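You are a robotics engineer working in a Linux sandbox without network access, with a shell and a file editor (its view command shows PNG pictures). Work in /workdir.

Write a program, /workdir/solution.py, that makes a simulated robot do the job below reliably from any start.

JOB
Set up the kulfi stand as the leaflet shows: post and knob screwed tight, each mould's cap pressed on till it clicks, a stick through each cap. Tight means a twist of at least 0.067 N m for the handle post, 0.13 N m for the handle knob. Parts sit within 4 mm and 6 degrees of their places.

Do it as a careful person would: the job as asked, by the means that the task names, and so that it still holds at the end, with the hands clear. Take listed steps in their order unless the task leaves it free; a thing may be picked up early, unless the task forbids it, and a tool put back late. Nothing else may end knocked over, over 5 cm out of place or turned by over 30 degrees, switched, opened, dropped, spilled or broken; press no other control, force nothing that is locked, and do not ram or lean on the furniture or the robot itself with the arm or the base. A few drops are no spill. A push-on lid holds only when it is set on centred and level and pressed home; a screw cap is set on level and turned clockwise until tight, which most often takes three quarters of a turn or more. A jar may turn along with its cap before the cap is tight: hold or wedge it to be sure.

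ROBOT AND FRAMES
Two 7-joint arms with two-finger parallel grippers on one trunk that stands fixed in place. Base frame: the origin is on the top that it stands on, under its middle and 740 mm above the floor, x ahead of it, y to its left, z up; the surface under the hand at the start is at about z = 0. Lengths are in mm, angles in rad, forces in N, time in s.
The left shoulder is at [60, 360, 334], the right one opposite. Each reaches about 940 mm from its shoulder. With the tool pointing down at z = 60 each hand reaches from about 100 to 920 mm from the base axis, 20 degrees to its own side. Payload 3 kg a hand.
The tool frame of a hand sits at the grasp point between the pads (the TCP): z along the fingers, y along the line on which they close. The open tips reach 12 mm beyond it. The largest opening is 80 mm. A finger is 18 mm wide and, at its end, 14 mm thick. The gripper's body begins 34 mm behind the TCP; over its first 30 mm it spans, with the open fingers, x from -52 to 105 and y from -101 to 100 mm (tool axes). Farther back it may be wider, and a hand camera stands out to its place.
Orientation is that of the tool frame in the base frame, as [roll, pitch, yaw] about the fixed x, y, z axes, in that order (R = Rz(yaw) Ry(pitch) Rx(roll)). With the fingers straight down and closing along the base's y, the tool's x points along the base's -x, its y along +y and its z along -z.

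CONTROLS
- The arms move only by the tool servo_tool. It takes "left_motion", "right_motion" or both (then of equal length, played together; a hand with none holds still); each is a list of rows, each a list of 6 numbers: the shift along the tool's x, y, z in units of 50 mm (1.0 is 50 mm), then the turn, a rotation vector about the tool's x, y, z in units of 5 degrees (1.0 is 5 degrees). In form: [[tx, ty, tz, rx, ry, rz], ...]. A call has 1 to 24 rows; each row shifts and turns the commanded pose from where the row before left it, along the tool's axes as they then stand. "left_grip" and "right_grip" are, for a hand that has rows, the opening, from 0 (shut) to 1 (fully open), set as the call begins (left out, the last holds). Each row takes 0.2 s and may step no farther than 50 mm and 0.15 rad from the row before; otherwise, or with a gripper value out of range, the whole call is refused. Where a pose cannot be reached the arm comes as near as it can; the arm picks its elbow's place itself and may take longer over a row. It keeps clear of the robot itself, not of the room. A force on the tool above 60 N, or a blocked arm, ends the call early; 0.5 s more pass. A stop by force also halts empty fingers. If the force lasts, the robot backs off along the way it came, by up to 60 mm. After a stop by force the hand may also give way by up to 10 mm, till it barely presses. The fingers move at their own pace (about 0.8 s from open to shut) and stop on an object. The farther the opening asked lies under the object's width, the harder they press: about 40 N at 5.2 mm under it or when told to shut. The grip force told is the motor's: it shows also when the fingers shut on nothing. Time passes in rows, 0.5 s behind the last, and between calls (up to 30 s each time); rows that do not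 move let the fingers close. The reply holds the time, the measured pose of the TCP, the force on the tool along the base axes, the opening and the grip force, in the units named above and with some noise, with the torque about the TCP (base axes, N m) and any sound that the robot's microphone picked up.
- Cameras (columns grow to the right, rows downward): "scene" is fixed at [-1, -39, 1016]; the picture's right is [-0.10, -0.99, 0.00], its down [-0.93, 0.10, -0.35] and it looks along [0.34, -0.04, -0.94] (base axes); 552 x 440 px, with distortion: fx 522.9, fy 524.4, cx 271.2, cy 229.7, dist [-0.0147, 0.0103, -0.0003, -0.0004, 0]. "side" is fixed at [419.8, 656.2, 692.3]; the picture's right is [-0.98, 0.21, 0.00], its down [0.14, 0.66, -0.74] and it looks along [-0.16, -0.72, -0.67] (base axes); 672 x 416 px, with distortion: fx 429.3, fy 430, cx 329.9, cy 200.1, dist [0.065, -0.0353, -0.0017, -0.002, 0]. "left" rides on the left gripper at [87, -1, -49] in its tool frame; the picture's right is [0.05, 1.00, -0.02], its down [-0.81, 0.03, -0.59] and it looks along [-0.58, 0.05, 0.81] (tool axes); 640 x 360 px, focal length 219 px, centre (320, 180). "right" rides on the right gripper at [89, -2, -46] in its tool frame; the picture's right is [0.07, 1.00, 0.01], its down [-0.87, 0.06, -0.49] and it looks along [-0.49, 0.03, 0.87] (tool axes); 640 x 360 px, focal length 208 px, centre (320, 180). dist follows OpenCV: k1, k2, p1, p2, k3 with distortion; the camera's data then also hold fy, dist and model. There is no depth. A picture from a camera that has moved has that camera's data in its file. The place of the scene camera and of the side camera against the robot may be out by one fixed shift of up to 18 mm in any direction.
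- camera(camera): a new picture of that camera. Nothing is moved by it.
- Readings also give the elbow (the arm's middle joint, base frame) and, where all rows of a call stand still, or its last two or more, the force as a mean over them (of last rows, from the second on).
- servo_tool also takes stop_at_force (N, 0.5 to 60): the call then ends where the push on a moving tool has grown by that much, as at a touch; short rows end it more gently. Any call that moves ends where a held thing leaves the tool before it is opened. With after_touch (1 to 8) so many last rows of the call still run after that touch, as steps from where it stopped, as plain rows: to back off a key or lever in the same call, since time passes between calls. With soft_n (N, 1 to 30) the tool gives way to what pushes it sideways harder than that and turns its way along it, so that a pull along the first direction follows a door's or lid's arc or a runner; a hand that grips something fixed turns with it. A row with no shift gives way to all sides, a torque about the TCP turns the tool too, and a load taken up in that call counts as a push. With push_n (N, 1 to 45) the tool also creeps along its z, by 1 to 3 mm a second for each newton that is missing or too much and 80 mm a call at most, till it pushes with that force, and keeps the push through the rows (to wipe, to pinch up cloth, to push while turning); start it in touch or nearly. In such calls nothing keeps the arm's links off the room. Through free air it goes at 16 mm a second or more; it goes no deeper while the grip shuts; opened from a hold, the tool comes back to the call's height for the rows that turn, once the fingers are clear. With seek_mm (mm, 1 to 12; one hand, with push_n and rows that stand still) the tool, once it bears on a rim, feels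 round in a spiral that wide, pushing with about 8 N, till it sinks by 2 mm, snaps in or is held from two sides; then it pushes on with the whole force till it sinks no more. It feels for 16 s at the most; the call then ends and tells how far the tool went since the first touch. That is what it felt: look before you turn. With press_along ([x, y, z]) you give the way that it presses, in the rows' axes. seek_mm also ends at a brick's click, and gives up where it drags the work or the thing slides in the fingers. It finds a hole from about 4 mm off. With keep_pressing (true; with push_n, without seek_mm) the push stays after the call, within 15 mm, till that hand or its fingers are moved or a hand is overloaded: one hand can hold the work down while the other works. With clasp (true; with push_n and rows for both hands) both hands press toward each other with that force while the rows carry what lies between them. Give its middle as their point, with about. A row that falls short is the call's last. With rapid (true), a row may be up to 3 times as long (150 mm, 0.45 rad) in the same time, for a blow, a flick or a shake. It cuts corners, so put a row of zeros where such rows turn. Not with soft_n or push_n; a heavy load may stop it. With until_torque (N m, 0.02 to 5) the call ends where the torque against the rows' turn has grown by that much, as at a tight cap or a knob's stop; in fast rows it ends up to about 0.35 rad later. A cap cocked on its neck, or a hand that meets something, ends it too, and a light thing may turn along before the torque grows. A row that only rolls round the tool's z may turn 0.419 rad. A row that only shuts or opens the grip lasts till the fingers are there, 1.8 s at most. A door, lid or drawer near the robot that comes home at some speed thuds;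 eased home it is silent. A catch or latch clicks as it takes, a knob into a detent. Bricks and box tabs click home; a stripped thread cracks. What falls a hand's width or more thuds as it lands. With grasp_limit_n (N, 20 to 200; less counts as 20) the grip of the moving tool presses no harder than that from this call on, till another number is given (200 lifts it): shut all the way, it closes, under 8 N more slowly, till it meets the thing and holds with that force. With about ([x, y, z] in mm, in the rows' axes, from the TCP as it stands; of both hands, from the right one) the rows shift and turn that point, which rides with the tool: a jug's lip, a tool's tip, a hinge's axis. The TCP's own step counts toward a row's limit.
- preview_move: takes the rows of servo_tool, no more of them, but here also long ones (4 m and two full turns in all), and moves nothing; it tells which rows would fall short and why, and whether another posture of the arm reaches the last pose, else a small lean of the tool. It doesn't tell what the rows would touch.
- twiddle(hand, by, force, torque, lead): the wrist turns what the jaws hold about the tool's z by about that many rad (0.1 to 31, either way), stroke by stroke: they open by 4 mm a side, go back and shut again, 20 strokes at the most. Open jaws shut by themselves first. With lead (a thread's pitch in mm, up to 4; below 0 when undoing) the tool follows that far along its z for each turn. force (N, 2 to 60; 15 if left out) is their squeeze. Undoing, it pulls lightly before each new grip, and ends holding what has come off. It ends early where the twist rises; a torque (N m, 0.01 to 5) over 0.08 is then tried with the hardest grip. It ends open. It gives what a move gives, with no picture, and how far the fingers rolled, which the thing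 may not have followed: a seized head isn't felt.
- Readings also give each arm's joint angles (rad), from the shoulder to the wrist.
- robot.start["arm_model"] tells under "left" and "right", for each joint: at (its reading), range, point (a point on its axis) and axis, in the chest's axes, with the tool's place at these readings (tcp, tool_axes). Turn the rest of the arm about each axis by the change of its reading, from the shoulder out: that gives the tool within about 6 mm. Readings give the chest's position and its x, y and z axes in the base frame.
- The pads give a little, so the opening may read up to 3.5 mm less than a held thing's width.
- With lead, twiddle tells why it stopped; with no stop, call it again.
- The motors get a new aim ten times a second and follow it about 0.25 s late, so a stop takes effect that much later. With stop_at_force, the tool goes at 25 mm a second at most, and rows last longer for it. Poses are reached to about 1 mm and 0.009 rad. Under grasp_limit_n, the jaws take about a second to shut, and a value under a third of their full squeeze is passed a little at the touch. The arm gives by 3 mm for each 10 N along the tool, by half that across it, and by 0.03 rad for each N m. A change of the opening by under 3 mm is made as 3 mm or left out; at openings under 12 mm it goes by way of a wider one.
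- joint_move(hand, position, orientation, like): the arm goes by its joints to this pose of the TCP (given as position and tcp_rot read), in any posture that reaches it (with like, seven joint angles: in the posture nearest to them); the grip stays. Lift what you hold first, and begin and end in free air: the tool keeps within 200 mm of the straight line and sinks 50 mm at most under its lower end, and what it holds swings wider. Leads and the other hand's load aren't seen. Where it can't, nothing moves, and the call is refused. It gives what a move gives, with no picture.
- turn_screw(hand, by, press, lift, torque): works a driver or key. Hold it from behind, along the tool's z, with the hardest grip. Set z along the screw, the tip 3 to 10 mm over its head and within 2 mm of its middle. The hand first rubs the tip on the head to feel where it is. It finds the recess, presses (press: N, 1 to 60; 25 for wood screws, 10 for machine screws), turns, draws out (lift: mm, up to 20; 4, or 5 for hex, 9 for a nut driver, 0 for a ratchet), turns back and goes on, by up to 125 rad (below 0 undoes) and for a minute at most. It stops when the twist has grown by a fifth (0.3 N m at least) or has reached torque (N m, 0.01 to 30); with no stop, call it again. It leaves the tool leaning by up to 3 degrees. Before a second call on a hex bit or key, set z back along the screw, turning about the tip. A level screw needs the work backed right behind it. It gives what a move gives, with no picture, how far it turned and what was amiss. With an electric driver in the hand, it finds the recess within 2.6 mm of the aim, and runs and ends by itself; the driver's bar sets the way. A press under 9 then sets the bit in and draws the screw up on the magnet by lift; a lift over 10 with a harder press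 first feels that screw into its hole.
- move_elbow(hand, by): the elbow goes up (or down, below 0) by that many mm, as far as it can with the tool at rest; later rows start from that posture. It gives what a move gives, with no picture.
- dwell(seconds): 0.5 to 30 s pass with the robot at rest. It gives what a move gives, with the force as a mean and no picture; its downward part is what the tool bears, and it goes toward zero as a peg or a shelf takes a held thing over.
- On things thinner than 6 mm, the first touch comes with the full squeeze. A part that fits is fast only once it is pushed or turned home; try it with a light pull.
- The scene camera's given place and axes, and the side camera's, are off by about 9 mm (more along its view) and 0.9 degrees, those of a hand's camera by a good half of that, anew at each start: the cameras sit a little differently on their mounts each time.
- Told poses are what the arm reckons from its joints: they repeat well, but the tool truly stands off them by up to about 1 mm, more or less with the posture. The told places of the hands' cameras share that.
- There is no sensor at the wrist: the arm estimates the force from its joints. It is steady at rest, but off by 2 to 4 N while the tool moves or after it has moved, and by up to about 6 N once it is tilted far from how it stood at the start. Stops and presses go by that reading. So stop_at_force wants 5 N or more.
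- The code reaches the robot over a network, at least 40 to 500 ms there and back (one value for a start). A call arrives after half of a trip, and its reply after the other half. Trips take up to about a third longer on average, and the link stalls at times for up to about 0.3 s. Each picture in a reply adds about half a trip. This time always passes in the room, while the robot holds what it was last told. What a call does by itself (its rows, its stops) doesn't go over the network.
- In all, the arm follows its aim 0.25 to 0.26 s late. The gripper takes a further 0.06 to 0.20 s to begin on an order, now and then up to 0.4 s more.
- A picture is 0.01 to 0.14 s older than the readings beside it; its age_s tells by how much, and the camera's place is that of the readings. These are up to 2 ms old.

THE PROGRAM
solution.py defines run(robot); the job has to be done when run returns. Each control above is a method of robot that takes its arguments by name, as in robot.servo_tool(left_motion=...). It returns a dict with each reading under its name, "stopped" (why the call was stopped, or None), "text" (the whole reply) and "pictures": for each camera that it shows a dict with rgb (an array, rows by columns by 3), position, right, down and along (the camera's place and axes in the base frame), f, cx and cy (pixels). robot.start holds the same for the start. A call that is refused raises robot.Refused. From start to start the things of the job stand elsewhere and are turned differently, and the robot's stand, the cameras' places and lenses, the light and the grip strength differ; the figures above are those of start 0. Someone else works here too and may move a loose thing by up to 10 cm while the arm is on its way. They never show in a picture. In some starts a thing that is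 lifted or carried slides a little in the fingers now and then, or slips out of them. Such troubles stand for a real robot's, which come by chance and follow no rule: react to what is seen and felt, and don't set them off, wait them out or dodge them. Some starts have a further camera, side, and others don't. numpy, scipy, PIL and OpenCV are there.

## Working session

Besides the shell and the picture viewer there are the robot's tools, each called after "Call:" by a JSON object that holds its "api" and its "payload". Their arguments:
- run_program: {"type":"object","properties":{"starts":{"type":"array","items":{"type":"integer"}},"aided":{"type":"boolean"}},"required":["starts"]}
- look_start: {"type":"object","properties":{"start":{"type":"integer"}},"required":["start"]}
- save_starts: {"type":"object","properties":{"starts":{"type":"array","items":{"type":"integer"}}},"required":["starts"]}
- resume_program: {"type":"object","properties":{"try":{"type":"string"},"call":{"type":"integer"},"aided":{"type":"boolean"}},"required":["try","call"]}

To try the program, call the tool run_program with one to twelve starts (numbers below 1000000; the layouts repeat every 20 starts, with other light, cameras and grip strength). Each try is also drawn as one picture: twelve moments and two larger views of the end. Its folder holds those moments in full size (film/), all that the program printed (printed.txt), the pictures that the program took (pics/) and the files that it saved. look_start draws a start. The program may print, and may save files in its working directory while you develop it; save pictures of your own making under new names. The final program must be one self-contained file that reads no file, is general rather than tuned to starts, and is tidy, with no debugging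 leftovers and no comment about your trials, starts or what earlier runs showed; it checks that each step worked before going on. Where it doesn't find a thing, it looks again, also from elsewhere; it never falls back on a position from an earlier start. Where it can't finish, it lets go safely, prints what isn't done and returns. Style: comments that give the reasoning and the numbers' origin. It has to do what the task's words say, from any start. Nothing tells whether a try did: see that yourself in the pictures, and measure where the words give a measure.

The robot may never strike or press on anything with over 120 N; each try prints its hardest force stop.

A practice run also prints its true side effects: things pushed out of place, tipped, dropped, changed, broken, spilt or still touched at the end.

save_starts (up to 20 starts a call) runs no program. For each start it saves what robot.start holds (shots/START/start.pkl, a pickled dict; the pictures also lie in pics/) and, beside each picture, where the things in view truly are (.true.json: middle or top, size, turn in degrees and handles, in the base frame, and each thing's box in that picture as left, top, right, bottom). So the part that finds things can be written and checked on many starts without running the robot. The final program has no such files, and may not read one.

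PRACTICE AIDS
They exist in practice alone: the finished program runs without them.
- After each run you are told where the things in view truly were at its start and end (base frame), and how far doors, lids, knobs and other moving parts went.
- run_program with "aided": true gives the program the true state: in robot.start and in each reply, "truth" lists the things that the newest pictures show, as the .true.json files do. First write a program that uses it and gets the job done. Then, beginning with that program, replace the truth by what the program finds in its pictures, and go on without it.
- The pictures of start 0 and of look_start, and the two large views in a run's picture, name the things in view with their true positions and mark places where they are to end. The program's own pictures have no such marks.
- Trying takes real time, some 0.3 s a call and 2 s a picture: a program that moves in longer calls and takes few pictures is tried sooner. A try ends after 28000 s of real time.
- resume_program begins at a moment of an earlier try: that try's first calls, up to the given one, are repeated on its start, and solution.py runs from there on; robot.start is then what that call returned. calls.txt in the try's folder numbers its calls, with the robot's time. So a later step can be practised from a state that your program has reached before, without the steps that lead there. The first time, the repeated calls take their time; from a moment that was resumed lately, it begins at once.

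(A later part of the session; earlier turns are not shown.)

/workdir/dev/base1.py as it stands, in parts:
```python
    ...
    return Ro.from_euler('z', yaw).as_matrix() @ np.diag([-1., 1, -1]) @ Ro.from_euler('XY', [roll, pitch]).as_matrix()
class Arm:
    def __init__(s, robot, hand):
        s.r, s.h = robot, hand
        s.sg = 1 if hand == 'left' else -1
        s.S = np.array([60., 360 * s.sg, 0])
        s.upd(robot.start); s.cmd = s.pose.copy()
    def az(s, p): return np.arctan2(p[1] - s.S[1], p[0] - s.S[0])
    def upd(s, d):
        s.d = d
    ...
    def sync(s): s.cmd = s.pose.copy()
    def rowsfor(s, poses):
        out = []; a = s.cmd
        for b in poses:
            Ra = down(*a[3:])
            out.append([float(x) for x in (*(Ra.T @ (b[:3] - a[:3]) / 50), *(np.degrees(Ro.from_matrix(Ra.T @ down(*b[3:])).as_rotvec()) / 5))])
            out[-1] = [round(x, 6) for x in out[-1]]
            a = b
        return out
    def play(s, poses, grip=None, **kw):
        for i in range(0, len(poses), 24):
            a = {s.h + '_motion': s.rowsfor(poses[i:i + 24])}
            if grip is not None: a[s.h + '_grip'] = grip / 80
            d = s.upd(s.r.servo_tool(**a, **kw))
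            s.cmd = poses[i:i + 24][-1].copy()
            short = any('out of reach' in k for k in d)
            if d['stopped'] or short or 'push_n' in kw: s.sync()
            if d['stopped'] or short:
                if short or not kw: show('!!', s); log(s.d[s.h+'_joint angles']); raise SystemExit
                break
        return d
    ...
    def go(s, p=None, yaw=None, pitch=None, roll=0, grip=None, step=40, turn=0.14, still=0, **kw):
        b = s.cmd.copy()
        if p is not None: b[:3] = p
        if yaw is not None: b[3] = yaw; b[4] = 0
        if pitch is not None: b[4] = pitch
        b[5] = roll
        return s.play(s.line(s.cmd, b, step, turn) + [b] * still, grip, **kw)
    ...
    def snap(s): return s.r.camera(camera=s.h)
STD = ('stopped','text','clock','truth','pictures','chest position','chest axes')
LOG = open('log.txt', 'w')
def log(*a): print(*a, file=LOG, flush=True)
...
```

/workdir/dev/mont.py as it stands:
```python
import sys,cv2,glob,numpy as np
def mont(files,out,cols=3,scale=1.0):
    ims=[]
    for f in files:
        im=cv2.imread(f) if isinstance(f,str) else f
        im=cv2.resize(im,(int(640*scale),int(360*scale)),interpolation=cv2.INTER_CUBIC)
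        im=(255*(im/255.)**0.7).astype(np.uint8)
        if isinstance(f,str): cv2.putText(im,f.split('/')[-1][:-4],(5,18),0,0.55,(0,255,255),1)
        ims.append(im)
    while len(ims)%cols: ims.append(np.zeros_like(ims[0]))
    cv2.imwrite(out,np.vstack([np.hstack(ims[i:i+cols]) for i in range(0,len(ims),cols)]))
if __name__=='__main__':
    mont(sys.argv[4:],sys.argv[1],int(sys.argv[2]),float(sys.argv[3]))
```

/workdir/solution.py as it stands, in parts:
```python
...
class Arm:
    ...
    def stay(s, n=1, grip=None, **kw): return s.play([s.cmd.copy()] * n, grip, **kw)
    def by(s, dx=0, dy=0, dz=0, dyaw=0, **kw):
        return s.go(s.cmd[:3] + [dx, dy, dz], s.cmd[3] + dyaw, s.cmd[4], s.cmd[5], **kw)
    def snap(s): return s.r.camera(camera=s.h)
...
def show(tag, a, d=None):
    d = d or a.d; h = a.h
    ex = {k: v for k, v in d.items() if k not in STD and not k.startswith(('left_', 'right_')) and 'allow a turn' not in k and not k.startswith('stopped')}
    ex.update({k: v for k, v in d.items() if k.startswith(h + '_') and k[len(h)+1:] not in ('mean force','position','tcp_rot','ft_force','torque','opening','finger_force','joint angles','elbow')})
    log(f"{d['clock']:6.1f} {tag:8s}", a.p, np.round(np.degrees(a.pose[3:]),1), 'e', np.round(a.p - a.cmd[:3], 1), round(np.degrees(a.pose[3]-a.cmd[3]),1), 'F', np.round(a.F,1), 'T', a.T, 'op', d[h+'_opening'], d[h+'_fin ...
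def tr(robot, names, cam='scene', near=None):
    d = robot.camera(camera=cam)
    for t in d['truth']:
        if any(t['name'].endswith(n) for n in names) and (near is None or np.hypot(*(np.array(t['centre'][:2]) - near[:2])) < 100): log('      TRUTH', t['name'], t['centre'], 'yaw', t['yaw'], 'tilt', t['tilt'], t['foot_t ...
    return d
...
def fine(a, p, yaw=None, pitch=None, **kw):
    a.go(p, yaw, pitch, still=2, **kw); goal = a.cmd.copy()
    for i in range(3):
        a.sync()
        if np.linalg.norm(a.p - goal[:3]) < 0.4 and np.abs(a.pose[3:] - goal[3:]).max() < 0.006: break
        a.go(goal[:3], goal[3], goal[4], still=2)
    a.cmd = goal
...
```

View /workdir/v/a.png

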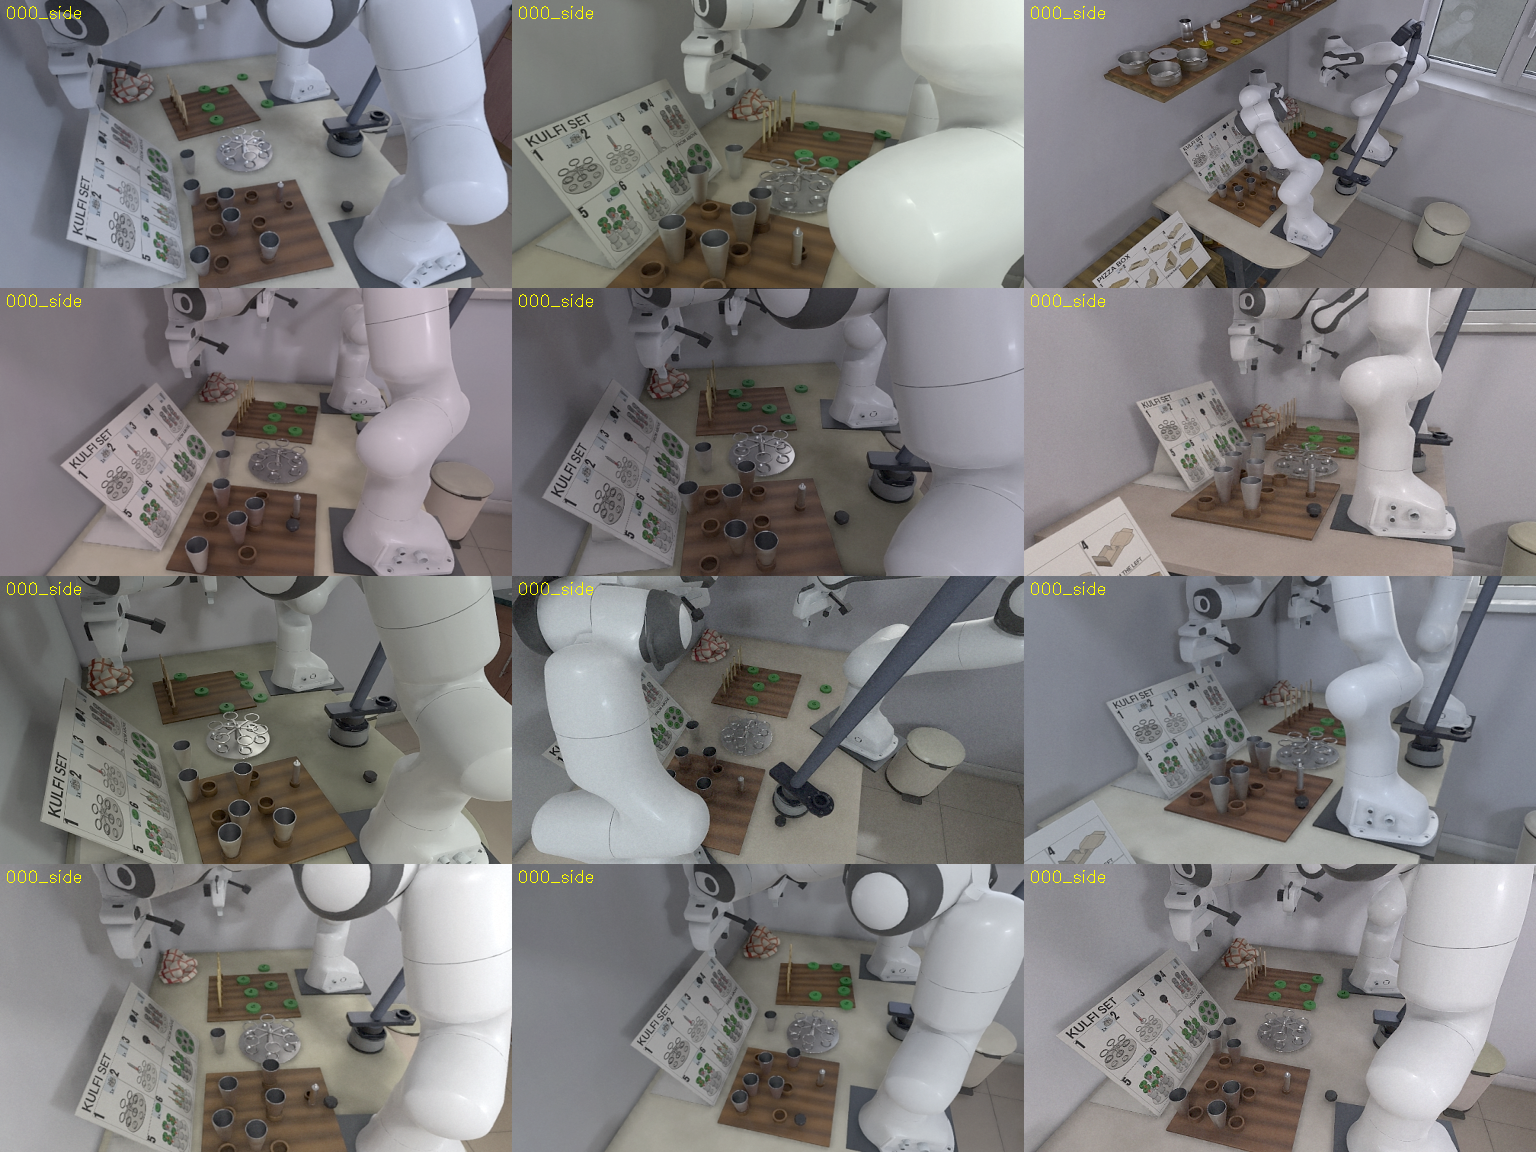

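View /workdir/runs/020_start3/film.png

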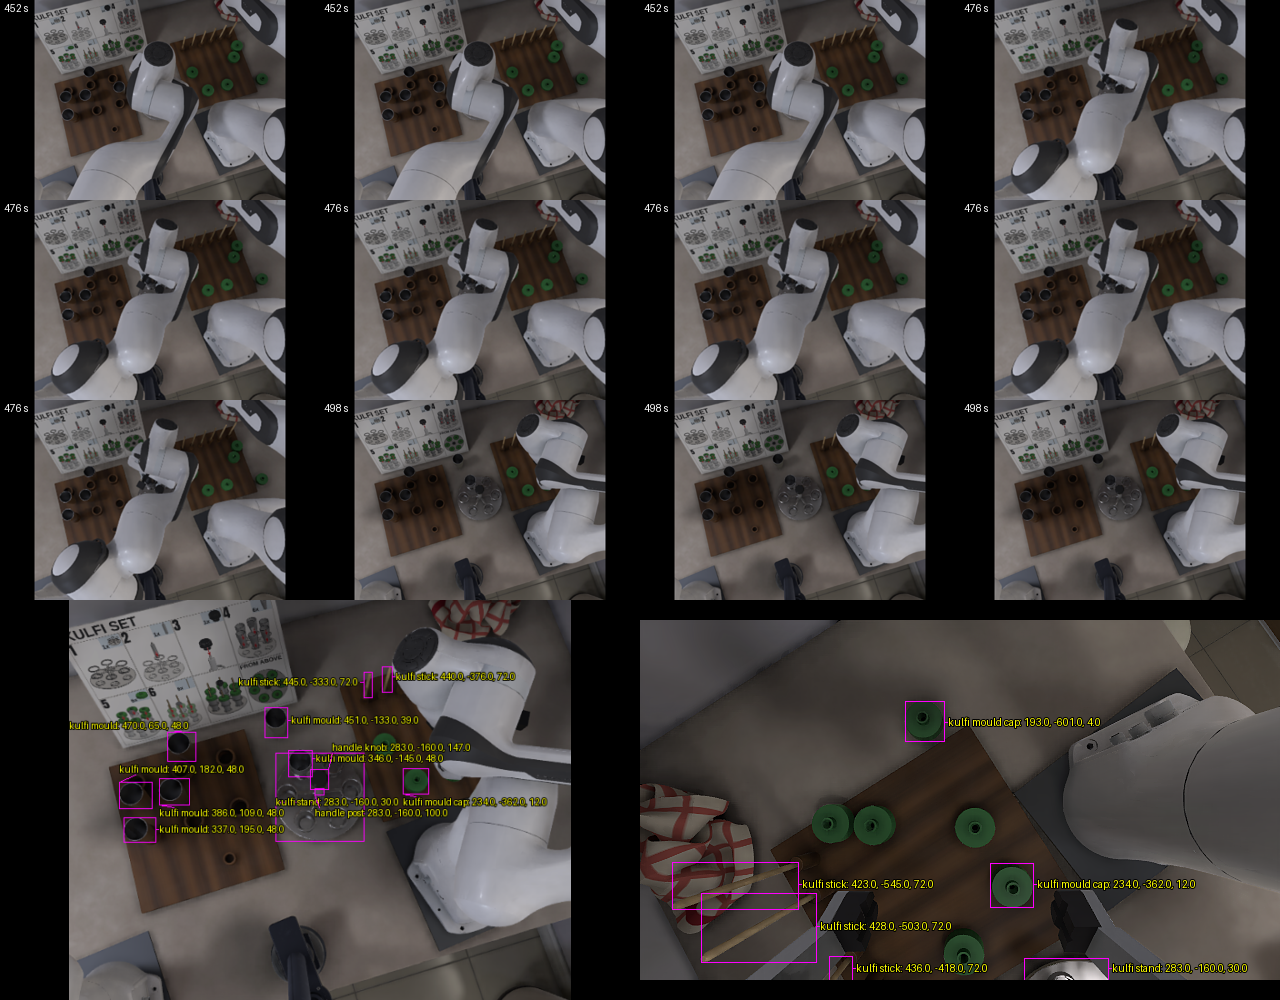

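```bash
cd /workdir; cat > dev/kin0.py <<'E'
import numpy as np, pickle, json, glob, cv2
from scipy.spatial.transform import Rotation as Ro
np.set_printoptions(precision=2, suppress=True, linewidth=200)
def down(yaw=0.0, pitch=0.0, roll=0.0):
    return Ro.from_euler('z', yaw).as_matrix() @ np.diag([-1., 1, -1]) @ Ro.from_euler('XY', [roll, pitch]).as_matrix()
def rod(v): return cv2.Rodrigues(np.asarray(v,float))[0]
class K:
    def __init__(s, d, hand):
        m = d['arm_model'][hand]; c = np.array(d['chest position'])
        s.at = np.array(m['at']); s.ax = np.array(m['axis']); s.pt = np.array(m['point']) + c; s.tcp = np.array(m['tcp']) + c; s.R0 = np.array(m['tool_axes']).T; s.rng = np.array(m['range'])
    def fk(s, q):
        R = np.eye(3); t = np.zeros(3); A = []; P = []
        for a, p, dq in zip(s.ax, s.pt, q - s.at):
            A.append(R @ a); P.append(R @ p + t); r = rod(a * dq); t = R @ (p - r @ p) + t; R = R @ r
        return R @ s.tcp + t, R @ s.R0, np.array(A), np.array(P)
    def ik(s, q, p, R, w=np.ones(7)):
        q = q.copy()
        for i in range(20):
            p0, R0, A, P = s.fk(q)
            e = np.r_[(p - p0) / 1000, cv2.Rodrigues(R @ R0.T)[0].ravel()]
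            if np.abs(e).max() < 1e-4: break
            J = np.c_[np.cross(A, p0 - P) / 1000, A].T * w
            q += w * (J.T @ np.linalg.solve(J @ J.T + 1e-5 * np.eye(6), e))
        return q
if __name__ == '__main__':
    d = pickle.load(open('shots/3/start.pkl', 'rb')); k = K(d, 'left'); q = np.array(d['left_joint angles'])
    cur = np.array([*d['left_position'], 0, 0])
    for b in ([287,156,290,0.66,-0.3],[287,156,170,.66,-.3],[283,-160,200,-1.1,-.3],[283,-160,180,-4.1,0]):
        b = np.array(b, float)
        for t in np.linspace(0, 1, 25): x = cur + (b - cur) * t; q = k.ik(q, x[:3], down(*x[3:]))
        cur = b; print(q, k.fk(q)[3][3])
    k = K(d, 'right'); q = np.array([0.866, -1.22, -0.997, 3.035, -1.063, 1.813, -0.15]); print(k.fk(q)[3])
    for n in range(20):
        th = {}
        for f in glob.glob(f'shots/{n}/pics/*.true.json'):
            for t in json.load(open(f))['things']: th[t['name'], tuple(t['centre'])] = t
        st = [t for t in th.values() if t['name'].endswith('stand')][0]; c = np.array(st['centre'][:2])
        sk = np.array([t['centre'][:2] for t in th.values() if t['name'].endswith('stick')])
        mo = np.array([t['centre'][:2] for t in th.values() if t['name'].endswith('mould')])
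        print(n, c, 's %.2f' % (st['size'][0] / 178), 'rL %d rR %d' % (np.hypot(*(c - [60, 360])), np.hypot(*(c - [60, -360]))), 'sticks rR', np.sort(np.hypot(*(sk - [60, -360]).T)).astype(int)[[0, -1]], 'moulds rL', np.sort(np.hypot(*(mo - [60, 360]).T)).astype(int))
E
python3 dev/kin0.py
```

```text
[ 0.67 -0.78  0.22  2.88 -0.17  1.01  1.58] [-80.91 447.61 615.39]
[ 0.54 -0.46  0.33  3.02 -0.29  0.56  1.76] [-14.09 373.3  651.86]
[ 0.73  0.16  0.42  2.36 -0.23  0.34  0.24] [131.7  250.95 633.4 ]
[ 0.28  0.42  0.91  2.13 -0.47  0.8  -2.62] [209.86 249.53 602.35]
[[  60.   -359.9   334.  ]
 [  60.   -359.9   334.  ]
 [-132.24 -586.01  442.6 ]
 [ -69.55 -619.14  484.69]
 [ 250.95 -401.64  419.11]
 [ 250.95 -401.64  419.11]
 [ 274.64 -395.2   282.82]]
0 [300. -29.] s 0.93 rL 457 rR 408 sticks rR [421 433] moulds rL [262 342 369 399 455 527]
1 [318. -63.] s 1.07 rL 495 rR 393 sticks rR [383 427] moulds rL [316 351 380 403 529 606]
2 [286.  14.] s 1.04 rL 413 rR 436 sticks rR [398 442] moulds rL [228 275 279 327 342 395]
3 [ 285. -160.] s 1.06 rL 566 rR 301 sticks rR [380 407] moulds rL [322 389 411 489 505 629]
4 [285. 110.] s 1.05 rL 336 rR 521 sticks rR [408 503] moulds rL [263 297 312 348 395 423]
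5 [312. -74.] s 1.03 rL 501 rR 381 sticks rR [403 421] moulds rL [294 359 364 402 413 536]
6 [285. 164.] s 0.94 rL 298 rR 570 sticks rR [444 521] moulds rL [205 264 293 323 350 372]
7 [319. -58.] s 0.99 rL 491 rR 397 sticks rR [410 426] moulds rL [323 370 396 402 449 568]
8 [ 247. -119.] s 1.02 rL 514 rR 305 sticks rR [383 422] moulds rL [172 270 337 391 505 579]
9 [266.  68.] s 0.98 rL 357 rR 474 sticks rR [341 430] moulds rL [266 275 286 341 387 470]
10 [321.  37.] s 1.04 rL 415 rR 475 sticks rR [385 444] moulds rL [330 334 369 409 456 517]
11 [297.  95.] s 1.00 rL 355 rR 513 sticks rR [369 465] moulds rL [272 306 366 384 434 501]
12 [ 338. -106.] s 1.06 rL 542 rR 376 sticks rR [466 496] moulds rL [259 324 396 436 479 576]
13 [286.  90.] s 1.07 rL 352 rR 503 sticks rR [359 462] moulds rL [285 303 357 380 429 473]
14 [303. -41.] s 0.98 rL 468 rR 401 sticks rR [426 437] moulds rL [219 302 316 330 427 499]
15 [275. -72.] s 0.98 rL 482 rR 359 sticks rR [470 521] moulds rL [145 221 239 322 329 440]
16 [318. 122.] s 1.06 rL 351 rR 546 sticks rR [426 523] moulds rL [303 327 334 377 387 428]
17 [293.  -3.] s 1.05 rL 431 rR 426 sticks rR [396 437] moulds rL [261 286 312 357 373 504]
18 [290.  86.] s 0.96 rL 357 rR 501 sticks rR [384 445] moulds rL [292 295 350 358 372 456]
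19 [328.  28.] s 0.95 rL 426 rR 471 sticks rR [407 477] moulds rL [342 353 420 448 488 508]
```

```bash
cd /workdir; python3 - <<'E'
b=open('dev/base1.py').read(); k=open('dev/kin0.py').read()
k=k[k.index('def rod'):k.index("if __name__")]
b=b.replace("class Arm:", k+"class Arm:")
b=b.replace("s.upd(robot.start); s.cmd","s.k = K(robot.start, hand); s.upd(robot.start); s.cmd")
b=b.replace("""    def play(s, poses, grip=None, **kw):
""","""    def tidy(s):
        q = np.array(s.d[s.h + '_joint angles'])
        if abs(q[2]) < 0.15: return
        q0 = np.array([-s.sg * s.az(s.p), -0.2, 0, 2.4, 0, 0.9, q[6]])
        q0 = s.k.ik(q0, s.p, s.R, np.array([1, 1, 0, 1, 1, 1, 1.]))
        try: s.upd(s.r.joint_move(hand=s.h, position=[float(x) for x in s.p], orientation=s.d[s.h + '_tcp_rot'], like=[float(x) for x in q0])); s.sync()
        except s.r.Refused as e: log('refused', e)
        log('tidy', q, q0, s.d[s.h + '_joint angles'])
    def play(s, poses, grip=None, **kw):
        q = np.array(s.d[s.h + '_joint angles'])
        for b in poses:
            q = s.k.ik(q, b[:3], down(*b[3:]))
            if (q < s.k.rng[:, 0] + 0.02).any() or (q > s.k.rng[:, 1] - 0.02).any() or s.k.fk(q)[3][3][1] < -520:
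                log('GUARD', b, q); raise SystemExit
""")
b=b.replace("STD = ('stopped',","STD = ('arm_model','taken','stopped',")
open('dev/base2.py','w').write(b)
E
cat dev/base2.py > solution.py; cat >> solution.py <<'E'
def prev(robot, a, poses):
    d = robot.preview_move(**{a.h + '_motion': a.rowsfor([np.array(p, float) for p in poses])})
    for k, v in d.items():
        if 'fall short' in k: return str(v)
    return 'ok'
def run(robot):
    L, R = Arm(robot, 'left'), Arm(robot, 'right')
    for a, azs in ((R, (0.0, 0.7, -0.7)), (L, (-1.3, -0.7, 0, 0.7, 1.3))):
        for az in azs:
            u = np.array([np.cos(az), np.sin(az), 0])
            a.go(a.S + 380 * u + [0, 0, 290], az, 0.4); a.tidy()
            for tau in (0.4, 0.55, 0.7, 0.8):
                rs = np.arange(260, 85, -8)
                ps = [[*(a.S + 300 * u)[:2], 100, az, tau, 0]] + [[*(a.S + r * u)[:2], 15, az, tau, 0] for r in rs]
                t = prev(robot, a, ps)
                q = np.array(a.d[a.h + '_joint angles']); lim = None
                for p, r in zip(ps, [300, *rs]):
                    q = a.k.ik(q, np.array(p[:3]), down(*p[3:]))
                    if lim is None and ((q < a.k.rng[:, 0]).any() or (q > a.k.rng[:, 1]).any()): lim = (r, q)
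                import re
                n = int(re.findall(r'\d+', t)[0]) if t != 'ok' else None
                log(a.h, az, tau, 'first short r', rs[n - 2] if n else None, 'my limit', lim, t[t.find('('):][:90])
        if a is R: R.go([230, -620, 330], -0.9, 0)
E
```

```text
(no output)
```

Call:
{"api": "run_program", "payload": {"starts": [3], "aided": true}}

```text
start 3: the program ran to its end; ended at 5 s after 7 calls; force stops 0; side effects: none; picture: runs/021_start3/film.png
truly, at the start (base frame, mm): kulfi stand middle [285.0, -160.0, 30.0], turned -96.0 degrees; kulfi mould middle [337.0, 195.0, 48.0], turned 80.0 degrees; kulfi stick middle [445.0, -333.0, 72.0], turned 84.0 degrees; kulfi mould middle [386.0, 109.0, 48.0], turned -118.0 degrees; kulfi stick middle [440.0, -376.0, 72.0], turned 84.0 degrees; kulfi mould middle [366.0, -22.0, 48.0], turned -111.0 degrees; kulfi stick middle [436.0, -418.0, 72.0], turned 84.0 degrees; kulfi mould middle [407.0, 182.0, 48.0], turned 136.0 degrees; kulfi stick middle [432.0, -460.0, 72.0], turned 84.0 degrees; kulfi mould middle [470.0, 65.0, 48.0], turned 132.0 degrees; kulfi stick middle [428.0, -503.0, 72.0], turned 84.0 degrees; kulfi mould middle [451.0, -133.0, 39.0], turned -150.0 degrees; kulfi stick middle [423.0, -545.0, 72.0], turned 84.0 degrees; handle post middle [247.0, 43.0, 49.0], turned 14.0 degrees; handle knob middle [287.0, 156.0, 16.0], turned 76.0 degrees; kulfi mould cap middle [234.0, -362.0, 12.0], turned -10.0 degrees
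truly, at the end (base frame, mm): kulfi stand middle [285.0, -160.0, 30.0], turned -96.0 degrees; kulfi mould middle [337.0, 195.0, 48.0], turned 80.0 degrees; kulfi stick middle [445.0, -333.0, 72.0], turned 84.0 degrees; kulfi mould middle [386.0, 109.0, 48.0], turned -118.0 degrees; kulfi stick middle [440.0, -376.0, 72.0], turned 84.0 degrees; kulfi mould middle [366.0, -22.0, 48.0], turned -111.0 degrees; kulfi stick middle [436.0, -418.0, 72.0], turned 84.0 degrees; kulfi mould middle [407.0, 182.0, 48.0], turned 136.0 degrees; kulfi stick middle [432.0, -460.0, 72.0], turned 84.0 degrees; kulfi mould middle [470.0, 65.0, 48.0], turned 132.0 degrees; kulfi stick middle [428.0, -503.0, 72.0], turned 84.0 degrees; kulfi mould middle [451.0, -133.0, 39.0], turned -150.0 degrees; kulfi stick middle [423.0, -545.0, 72.0], turned 84.0 degrees; handle post middle [247.0, 43.0, 49.0], turned 14.0 degrees; handle knob middle [287.0, 156.0, 16.0], turned 76.0 degrees; kulfi mould cap middle [234.0, -362.0, 12.0], turned -10.0 degrees
```

```bash
cd /workdir; dev/lg 200 100
```

```text
/workdir/runs/021_start3 06:31
tidy [-0.2 -0.21 0.19 2.37 0.03 1.38 -0.02] [0. -0.21 0. 2.37 -0. 1.38 0.01] [-0.019, -0.211, 0.021, 2.372, 0.002, 1.381, 0.002]
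right 0.0 0.4 first short r 180 my limit (np.int64(188), array([-0.02, 0.18, 0.01, 3.05, -0.02, 0.31, 0.01])) (row 12: the arm would meet the robot's body; short by 3.0 mm and 0.0 rad; no clear postur
right 0.0 0.55 first short r 148 my limit (np.int64(156), array([-0.02, 0.2 , 0.02, 3.04, -0.01, 0.46, 0.01])) (row 16: joint 4 at its end (1 is at the shoulder); short by 11.0 mm and 0.0 rad; no clea
right 0.0 0.7 first short r 140 my limit (np.int64(116), array([-0.02, 0.24, 0.02, 3.05, -0.01, 0.56, 0.01])) (row 17: the arm would meet the robot's body; short by 4.0 mm and 0.0 rad; no clear postur
right 0.0 0.8 first short r 124 my limit (np.int64(92), array([-0.02, 0.28, 0.01, 3.04, -0.01, 0.62, 0.01])) (row 19: the arm would meet the robot's body; short by 9.0 mm and 0.0 rad; no clear postur
 5.0 !! [377.9 -189.1 289.5] [27.9 23.2 0.3] e [0. 0. 0.] 0.0 F [0.9 0. 0.6] T [0.13 0.13 -0.02] op 80.1 0.1 {'right hand out of reach, approached as far as the arm can': 'row 5 (row 5: the arm would 
[0.227, -0.272, 0.255, 2.428, 0.054, 1.384, -0.047]
```

```bash
cd /workdir; sed -i "s/^    for a, azs in ((R, (0.0, 0.7, -0.7)), (L, (-1.3, -0.7, 0, 0.7, 1.3))):/    L.go([440, 360, 300], 0, 0)\n    for a, azs in ((R, (0.7, 1.2, -0.7)), (L, (-1.75, -1.3, -0.7, 0.7, 1.3))):/; s/lim = (r, q)/lim = int(r)/; s/\[:90\]/[:140]/" solution.py
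```

```text
(no output)
```

Call:
{"api": "run_program", "payload": {"starts": [3], "aided": true}}

```text
start 3: the program ran to its end; ended at 23 s after 21 calls; force stops 0; side effects: none; picture: runs/022_start3/film.png
truly, at the start (base frame, mm): kulfi stand middle [285.0, -160.0, 30.0], turned -96.0 degrees; kulfi mould middle [337.0, 195.0, 48.0], turned 80.0 degrees; kulfi stick middle [445.0, -333.0, 72.0], turned 84.0 degrees; kulfi mould middle [386.0, 109.0, 48.0], turned -118.0 degrees; kulfi stick middle [440.0, -376.0, 72.0], turned 84.0 degrees; kulfi mould middle [366.0, -22.0, 48.0], turned -111.0 degrees; kulfi stick middle [436.0, -418.0, 72.0], turned 84.0 degrees; kulfi mould middle [407.0, 182.0, 48.0], turned 136.0 degrees; kulfi stick middle [432.0, -460.0, 72.0], turned 84.0 degrees; kulfi mould middle [470.0, 65.0, 48.0], turned 132.0 degrees; kulfi stick middle [428.0, -503.0, 72.0], turned 84.0 degrees; kulfi mould middle [451.0, -133.0, 39.0], turned -150.0 degrees; kulfi stick middle [423.0, -545.0, 72.0], turned 84.0 degrees; handle post middle [247.0, 43.0, 49.0], turned 14.0 degrees; handle knob middle [287.0, 156.0, 16.0], turned 76.0 degrees; kulfi mould cap middle [234.0, -362.0, 12.0], turned -10.0 degrees
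truly, at the end (base frame, mm): kulfi stand middle [285.0, -160.0, 30.0], turned -96.0 degrees; kulfi mould middle [337.0, 195.0, 48.0], turned 80.0 degrees; kulfi stick middle [445.0, -333.0, 72.0], turned 84.0 degrees; kulfi mould middle [386.0, 109.0, 48.0], turned -118.0 degrees; kulfi stick middle [440.0, -376.0, 72.0], turned 84.0 degrees; kulfi mould middle [366.0, -22.0, 48.0], turned -111.0 degrees; kulfi stick middle [436.0, -418.0, 72.0], turned 84.0 degrees; kulfi mould middle [407.0, 182.0, 48.0], turned 136.0 degrees; kulfi stick middle [432.0, -460.0, 72.0], turned 84.0 degrees; kulfi mould middle [470.0, 65.0, 48.0], turned 132.0 degrees; kulfi stick middle [428.0, -503.0, 72.0], turned 84.0 degrees; kulfi mould middle [451.0, -133.0, 39.0], turned -150.0 degrees; kulfi stick middle [423.0, -545.0, 72.0], turned 84.0 degrees; handle post middle [247.0, 43.0, 49.0], turned 14.0 degrees; handle knob middle [287.0, 156.0, 16.0], turned 76.0 degrees; kulfi mould cap middle [234.0, -362.0, 12.0], turned -10.0 degrees
```

```bash
cd /workdir; dev/lg 180 100 | grep -v tidy
```

```text
/workdir/runs/022_start3 06:32
right 0.7 0.4 first short r 180 my limit 188 (row 12: the arm would meet the robot's body; short by 4.0 mm and 0.0 rad; no clear posture reaches the last pose from here)
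right 0.7 0.55 first short r 156 my limit 156 (row 15: the arm would meet the robot's body; short by 6.0 mm and 0.0 rad; no clear posture reaches the last pose from here)
right 0.7 0.7 first short r 140 my limit 116 (row 17: the arm would meet the robot's body; short by 7.0 mm and 0.0 rad; no clear posture reaches the last pose from here; it does wi
right 0.7 0.8 first short r 132 my limit 92 (row 18: the arm would meet the robot's body; short by 5.0 mm and 0.0 rad; no clear posture reaches the last pose from here; it does wit
right 1.2 0.4 first short r 180 my limit 188 (row 12: the arm would meet the robot's body; short by 3.0 mm and 0.0 rad; no clear posture reaches the last pose from here)
right 1.2 0.55 first short r 156 my limit 156 (row 15: the arm would meet the robot's body; short by 5.0 mm and 0.0 rad; no clear posture reaches the last pose from here)
right 1.2 0.7 first short r 140 my limit 116 (row 17: the arm would meet the robot's body; short by 6.0 mm and 0.0 rad; no clear posture reaches the last pose from here; it does wi
right 1.2 0.8 first short r 132 my limit 92 (row 18: the arm would meet the robot's body; short by 4.0 mm and 0.0 rad; no clear posture reaches the last pose from here; it does wit
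right -0.7 0.4 first short r 164 my limit 188 (row 14: the arm would meet the robot's body; short by 8.0 mm and 0.0 rad; no clear posture reaches the last pose from here)
right -0.7 0.55 first short r 148 my limit 156 (row 16: the arm would meet the robot's body; short by 7.0 mm and 0.0 rad; no clear posture reaches the last pose from here)
right -0.7 0.7 first short r 132 my limit 116 (row 18: the arm would meet the robot's body; short by 8.0 mm and 0.0 rad; no clear posture reaches the last pose from here; it does w
right -0.7 0.8 first short r 124 my limit 92 (row 19: the arm would meet the robot's body; short by 5.0 mm and 0.0 rad; no clear posture reaches the last pose from here; it does wi
 23.3 !! [64.1 46.7 291.7] [-84.5 19.4 -0.1] e [0. 0. 0.] 0.0 F [0.8 -0.8 -0.3] T [0.21 0.11 0.01] op 80.1 0.0 {'left hand out of reach, approached as far as the arm can': "row 13 
[1.143, -0.504, 0.38, 2.604, 0.173, 1.36, -0.091]
```

```bash
cd /workdir; cat dev/base2.py > solution.py; cat >> solution.py <<'E'
def run(robot):
    L, R = Arm(robot, 'left'), Arm(robot, 'right'); P = 0.62
    c = [234, -362]; m = np.array([346., -145.2])
    R.go([290, -400, 180], 0, P, grip=66); R.tidy(); fine(R, [*c, 60], 0, P); R.snap()
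    R.go([*c, 20], step=10, stop_at_force=8); fine(R, [*c, 20], 0, P); show('at', R); R.snap()
    R.stay(grip=0); show('grip', R); tr(robot, ['cap'], 'right', np.array(c))
    R.go([*c, 80]); R.go([260, -362, 200]); R.go([*m, 200], np.radians(63), P); R.tidy(); fine(R, [*m, 140], np.radians(63), P); R.snap()
    fine(R, [*m, 114], np.radians(63), P); tr(robot, ['cap', 'mould'], 'right', m)
    for i in range(24):
        R.by(dz=-1.5, still=2); show('dn', R)
        if R.F[2] > 40: break
    tr(robot, ['cap', 'mould', 'stand'], 'right', m)
    R.go([*m, R.p[2]], step=5, still=1); show('relax', R); R.stay(grip=60); R.by(dz=50, step=20); tr(robot, ['cap', 'mould', 'stand'], 'right', m)
    R.go([*m, 220]); R.snap()
E
```

```text
(no output)
```

Call:
{"api": "resume_program", "payload": {"try": "020_start3", "call": 342, "aided": true}}

```text
start 3: the program ran to its end; ended at 568 s after 56 calls; force stops 0; side effects: kulfi mould2 is still touched; picture: runs/023_start3/film.png
truly, at the start (base frame, mm): kulfi stand middle [285.0, -160.0, 30.0], turned -96.0 degrees; kulfi mould middle [337.0, 195.0, 48.0], turned 80.0 degrees; kulfi stick middle [445.0, -333.0, 72.0], turned 84.0 degrees; kulfi mould middle [386.0, 109.0, 48.0], turned -118.0 degrees; kulfi stick middle [440.0, -376.0, 72.0], turned 84.0 degrees; kulfi mould middle [366.0, -22.0, 48.0], turned -111.0 degrees; kulfi stick middle [436.0, -418.0, 72.0], turned 84.0 degrees; kulfi mould middle [407.0, 182.0, 48.0], turned 136.0 degrees; kulfi stick middle [432.0, -460.0, 72.0], turned 84.0 degrees; kulfi mould middle [470.0, 65.0, 48.0], turned 132.0 degrees; kulfi stick middle [428.0, -503.0, 72.0], turned 84.0 degrees; kulfi mould middle [451.0, -133.0, 39.0], turned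 -150.0 degrees; kulfi stick middle [423.0, -545.0, 72.0], turned 84.0 degrees; handle post middle [247.0, 43.0, 49.0], turned 14.0 degrees; handle knob middle [287.0, 156.0, 16.0], turned 76.0 degrees; kulfi mould cap middle [234.0, -362.0, 12.0], turned -10.0 degrees
truly, at the end (base frame, mm): kulfi stand middle [282.0, -160.0, 30.0], turned -107.0 degrees; kulfi mould middle [337.0, 195.0, 48.0], turned 80.0 degrees; kulfi stick middle [445.0, -333.0, 72.0], turned 84.0 degrees; kulfi mould middle [386.0, 109.0, 48.0], turned -118.0 degrees; kulfi stick middle [440.0, -376.0, 72.0], turned 84.0 degrees; kulfi mould middle [345.0, -146.0, 175.0], turned -103.0 degrees; kulfi stick middle [436.0, -418.0, 72.0], turned 84.0 degrees; kulfi mould middle [407.0, 182.0, 48.0], turned 136.0 degrees; kulfi stick middle [432.0, -460.0, 72.0], turned 84.0 degrees; kulfi mould middle [470.0, 65.0, 48.0], turned 132.0 degrees; kulfi stick middle [428.0, -503.0, 72.0], turned 84.0 degrees; kulfi mould middle [451.0, -133.0, 39.0], turned -150.0 degrees; kulfi stick middle [423.0, -545.0, 72.0], turned 84.0 degrees; handle post middle [282.0, -160.0, 100.0], turned -118.0 degrees; handle knob middle [282.0, -160.0, 147.0], turned 59.0 degrees; kulfi mould cap middle [290.0, -394.0, 12.0], turned -15.0 degrees
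```

```bash
cd /workdir; dev/lg 200 100; tail -1 $(ls -d runs/* | tail -1)/calls.txt; python3 dev/mont.py v/a.png 3 0.8 $(ls $(ls -d runs/* | tail -1)/pics/*right.png | tail -9)
```

```text
/workdir/runs/023_start3 06:36
 509.1 at [234. -361.8 19.5] [0.1 35.7 0.2] e [0. 0.2 -0.5] 0.1 F [1.5 2.4 0.3] T [-0.15 -0.07 0.14] op 66.0 0.0 
 510.9 grip [234. -361.8 19.5] [0.1 35.7 0.2] e [0. 0.2 -0.5] 0.1 F [1.5 2.2 0.3] T [-0.17 -0.05 0.14] op 0.0 21.8 
 TRUTH kulfi mould cap [290.0, -394.0, 12.0] yaw -15.0 tilt 0 [3.0, 22.0] 
 TRUTH kulfi mould cap [226.0, -448.0, 12.0] yaw -67.0 tilt 0 [3.0, 22.0] 
tidy [0.2 -0.01 0.54 2.43 -0.2 1.32 -0.25] [0.75 -0.01 0. 2.43 -0.21 1.32 -0.24] [0.202, -0.012, 0.543, 2.428, -0.204, 1.318, -0.246]
 TRUTH kulfi mould [346.0, -145.0, 48.0] yaw -111.0 tilt 0 [3.0, 93.0] 
 528.9 dn [345.7 -145.3 112.9] [63.2 35.4 -0.1] e [-0.3 -0.1 0.4] 0.2 F [-0.3 2.1 2.2] T [-0.12 -0.21 0.16] op 0.0 22.7 
 530.2 dn [345.7 -145.4 111.4] [63.2 35.4 -0.1] e [-0.3 -0.2 0.4] 0.2 F [0.8 1.3 2.3] T [0.04 -0.03 0.1] op 0.0 22.4 
 531.5 dn [345.8 -145.1 110.2] [63.2 35.4 -0.1] e [-0.2 0.1 0.7] 0.2 F [0.5 1.2 1.8] T [0.07 0.11 0.04] op 0.0 22.0 
 532.7 dn [346. -145.1 108.7] [63.2 35.4 -0.1] e [0. 0.1 0.7] 0.2 F [0. 0.9 1.5] T [0.22 0.08 0.18] op 0.0 22.4 
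 534.0 dn [345.8 -145.2 107.3] [63.2 35.4 -0.1] e [-0.2 0. 0.8] 0.2 F [-0.7 0.8 1.2] T [0.2 0.02 0.15] op 0.0 22.7 
 535.3 dn [345.8 -145.3 105.1] [63.1 35.4 0.4] e [-0.2 -0.1 0.1] 0.1 F [-0.2 1.2 1.6] T [0.06 0.01 0.1] op 0.0 22.2 
 536.6 dn [345.9 -145.1 104.3] [63.1 35.4 0.4] e [-0.1 0.1 0.8] 0.1 F [-0.2 1.6 1.3] T [-0.12 -0.01 0.06] op 0.0 21.8 
 537.9 dn [346. -145.1 102.7] [63.1 35.4 0.4] e [0. 0.1 0.7] 0.1 F [1. 2.2 1.3] T [-0.03 0.18 0.15] op 0.0 22.2 
 539.2 dn [346. -145.4 100.9] [63.1 35.4 0.4] e [0. -0.2 0.4] 0.1 F [0.5 2.9 1.1] T [0.02 0.05 0.06] op 0.0 22.4 
 540.5 dn [346.1 -145.1 99.7] [63.1 35.4 0.4] e [0.1 0.1 0.7] 0.1 F [0.4 1.6 0.6] T [-0.01 0.09 0.05] op 0.0 22.2 
 541.7 dn [346.2 -145.2 98.] [63.1 35.4 0.4] e [0.2 0. 0.5] 0.1 F [1.3 1.9 0.7] T [-0.08 0.32 0.24] op 0.0 22.3 
 543.0 dn [346.1 -145.1 96.5] [63.1 35.4 0.4] e [0.1 0.1 0.5] 0.1 F [1.5 2.2 2.2] T [-0.05 0.16 0.1] op 0.0 22.2 
 544.3 dn [346.1 -145. 94.9] [63.1 35.4 0.4] e [0.1 0.2 0.4] 0.1 F [1.2 1.7 1.9] T [0.05 0.16 -0.03] op 0.0 22.1 
 545.5 dn [346.2 -145. 93.7] [63.1 35.4 0.4] e [0.2 0.2 0.7] 0.1 F [0.8 1.4 2.5] T [-0.02 0.14 -0.06] op 0.0 21.9 
 546.8 dn [346.3 -144.9 92.4] [63.1 35.4 0.4] e [0.3 0.3 0.9] 0.1 F [0.6 1.3 4.] T [0.09 0.17 -0.05] op 0.0 22.6 
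 548.1 dn [346.6 -144.1 92.6] [63.1 35.3 0.4] e [0.6 1.1 2.6] 0.1 F [0.4 1.5 9.5] T [0.15 0.17 -0.08] op 0.0 22.4 
 549.4 dn [346.9 -144. 92.5] [63.1 35.2 0.4] e [0.9 1.2 4.] 0.1 F [-0.1 1.7 12.8] T [0.22 0.18 -0.1] op 0.0 22.1 
 550.7 dn [347.8 -142.9 92.4] [63.1 35.1 0.4] e [1.8 2.3 5.4] 0.1 F [0.3 1.2 18.] T [0.31 0.2 -0.15] op 0.0 22.7 
 551.9 dn [347.8 -142.1 92.4] [63.1 35. 0.5] e [1.8 3.1 6.9] 0.1 F [1. 1. 20.6] T [0.32 0.22 -0.12] op 0.0 22.3 
 553.2 dn [348.2 -141.7 92.3] [63.1 34.8 0.5] e [2.2 3.5 8.3] 0.1 F [0.4 1.2 26.6] T [0.35 0.24 -0.12] op 0.0 21.9 
 554.6 dn [348.5 -141.8 92.1] [63.2 34.8 0.4] e [2.5 3.4 9.6] 0.2 F [-1. -0.7 31.2] T [0.41 0.27 -0.08] op 0.0 22.4 
 555.8 dn [348.7 -141.7 92.1] [63.2 34.7 0.4] e [2.7 3.5 11.1] 0.2 F [-0.9 0.9 33.7] T [0.43 0.27 -0.09] op 0.0 22.6 
 557.1 dn [349.2 -141.7 92.1] [63.3 34.6 0.4] e [3.2 3.5 12.6] 0.3 F [-2.4 -0.8 41.1] T [0.48 0.3 -0.07] op 0.0 21.5 
 TRUTH kulfi stand [283.0, -160.0, 30.0] yaw -107.0 tilt 0 [-6.0, 66.0] 
 TRUTH kulfi mould [347.0, -144.0, 48.0] yaw -108.0 tilt 3 [2.0, 95.0] 
 558.9 relax [346.5 -144.2 92.3] [63.1 35.4 0.4] e [0.5 1. 0.2] 0.1 F [0.6 1.6 2.5] T [-0.06 0.13 0.] op 0.0 22.7 
 TRUTH kulfi stand [282.0, -160.0, 30.0] yaw -107.0 tilt 0 [-6.0, 66.0] 
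 TRUTH kulfi mould [345.0, -146.0, 97.0] yaw -103.0 tilt 3 [51.0, 144.0] 
398 568.0 s camera
```

View /workdir/v/a.png

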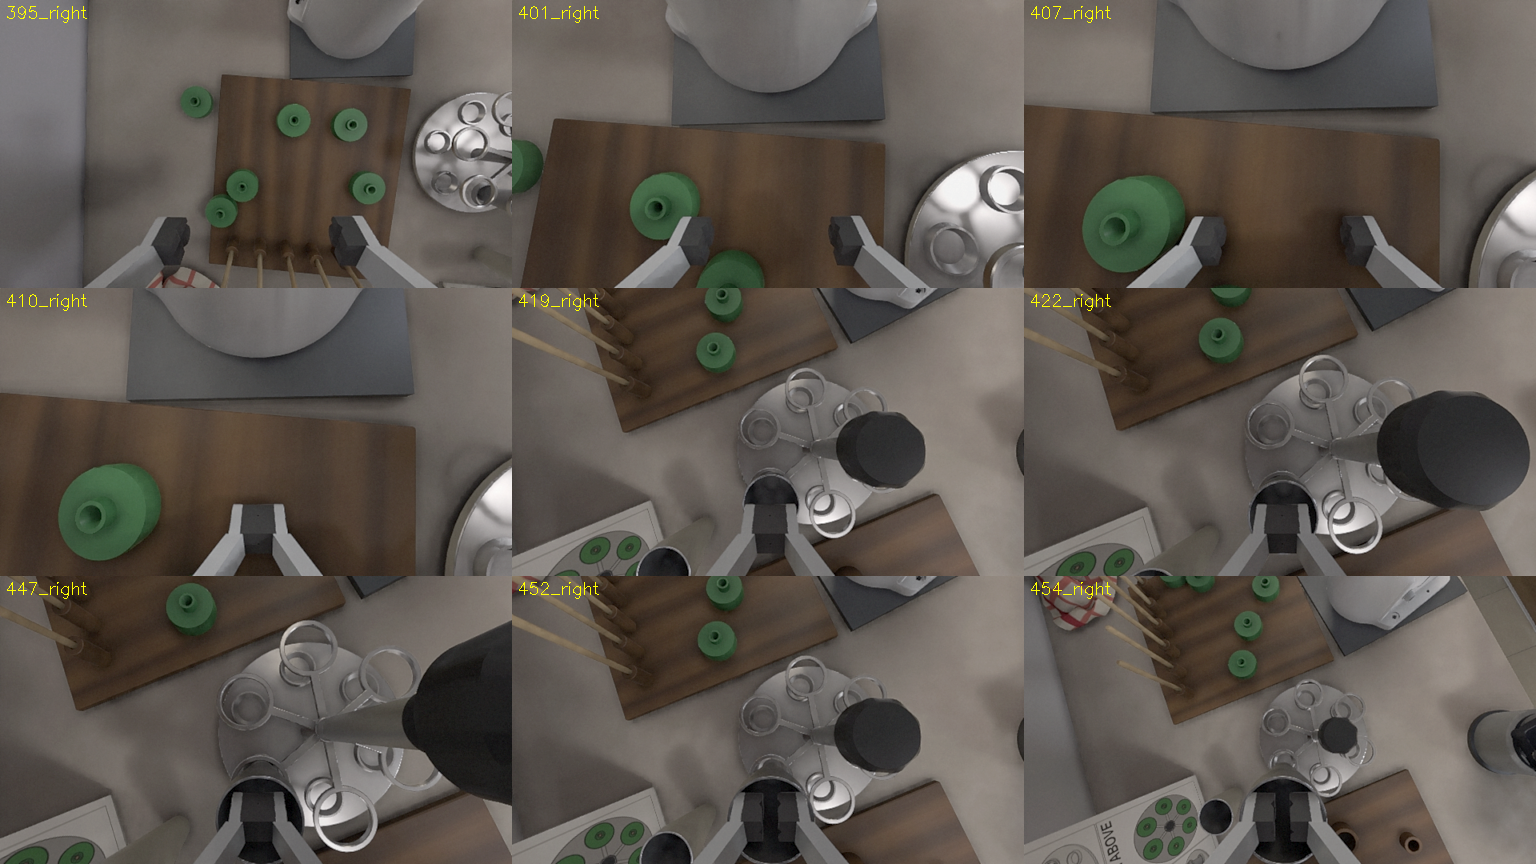

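```bash
cd /workdir; sed -n 343,352p runs/023_start3/calls.txt; python3 - <<'E'
s=open('solution.py').read()
s=s.replace("c = [234, -362]","c = [290, -394]").replace("R.go([290, -400, 180], 0, P, grip=66); R.tidy(); ","").replace("R.go([260, -362, 200])","R.go([*c, 200])")
s=s.replace("    R.go([*c, 80]);","    if R.op < 30: return\n    R.go([*c, 80]);")
open('solution.py','w').write(s)
E
```

```text
343 495.8 s servo_tool
344 497.7 s servo_tool
345 499.0 s servo_tool
346 500.2 s servo_tool
347 501.5 s servo_tool
348 501.7 s camera
349 504.1 s servo_tool
350 505.3 s servo_tool
351 506.6 s servo_tool
352 507.9 s servo_tool
```

Call:
{"api": "resume_program", "payload": {"try": "023_start3", "call": 348, "aided": true}}

```text
start 3: the program ran to its end; ended at 571 s after 58 calls; force stops 0; side effects: none; picture: runs/024_start3/film.png
truly, at the start (base frame, mm): kulfi stand middle [285.0, -160.0, 30.0], turned -96.0 degrees; kulfi mould middle [337.0, 195.0, 48.0], turned 80.0 degrees; kulfi stick middle [445.0, -333.0, 72.0], turned 84.0 degrees; kulfi mould middle [386.0, 109.0, 48.0], turned -118.0 degrees; kulfi stick middle [440.0, -376.0, 72.0], turned 84.0 degrees; kulfi mould middle [366.0, -22.0, 48.0], turned -111.0 degrees; kulfi stick middle [436.0, -418.0, 72.0], turned 84.0 degrees; kulfi mould middle [407.0, 182.0, 48.0], turned 136.0 degrees; kulfi stick middle [432.0, -460.0, 72.0], turned 84.0 degrees; kulfi mould middle [470.0, 65.0, 48.0], turned 132.0 degrees; kulfi stick middle [428.0, -503.0, 72.0], turned 84.0 degrees; kulfi mould middle [451.0, -133.0, 39.0], turned -150.0 degrees; kulfi stick middle [423.0, -545.0, 72.0], turned 84.0 degrees; handle post middle [247.0, 43.0, 49.0], turned 14.0 degrees; handle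 knob middle [287.0, 156.0, 16.0], turned 76.0 degrees; kulfi mould cap middle [234.0, -362.0, 12.0], turned -10.0 degrees
truly, at the end (base frame, mm): kulfi stand middle [283.0, -160.0, 30.0], turned -107.0 degrees; kulfi mould middle [337.0, 195.0, 48.0], turned 80.0 degrees; kulfi stick middle [445.0, -333.0, 72.0], turned 84.0 degrees; kulfi mould middle [386.0, 109.0, 48.0], turned -118.0 degrees; kulfi stick middle [440.0, -376.0, 72.0], turned 84.0 degrees; kulfi mould middle [346.0, -146.0, 48.0], turned -111.0 degrees; kulfi stick middle [436.0, -418.0, 72.0], turned 84.0 degrees; kulfi mould middle [407.0, 182.0, 48.0], turned 136.0 degrees; kulfi stick middle [432.0, -460.0, 72.0], turned 84.0 degrees; kulfi mould middle [470.0, 65.0, 48.0], turned 132.0 degrees; kulfi stick middle [428.0, -503.0, 72.0], turned 84.0 degrees; kulfi mould middle [451.0, -133.0, 39.0], turned -150.0 degrees; kulfi stick middle [423.0, -545.0, 72.0], turned 84.0 degrees; handle post middle [283.0, -160.0, 100.0], turned -118.0 degrees; handle knob middle [283.0, -160.0, 147.0], turned 59.0 degrees; kulfi mould cap middle [346.0, -146.0, 93.0], turned 47.0 degrees
```

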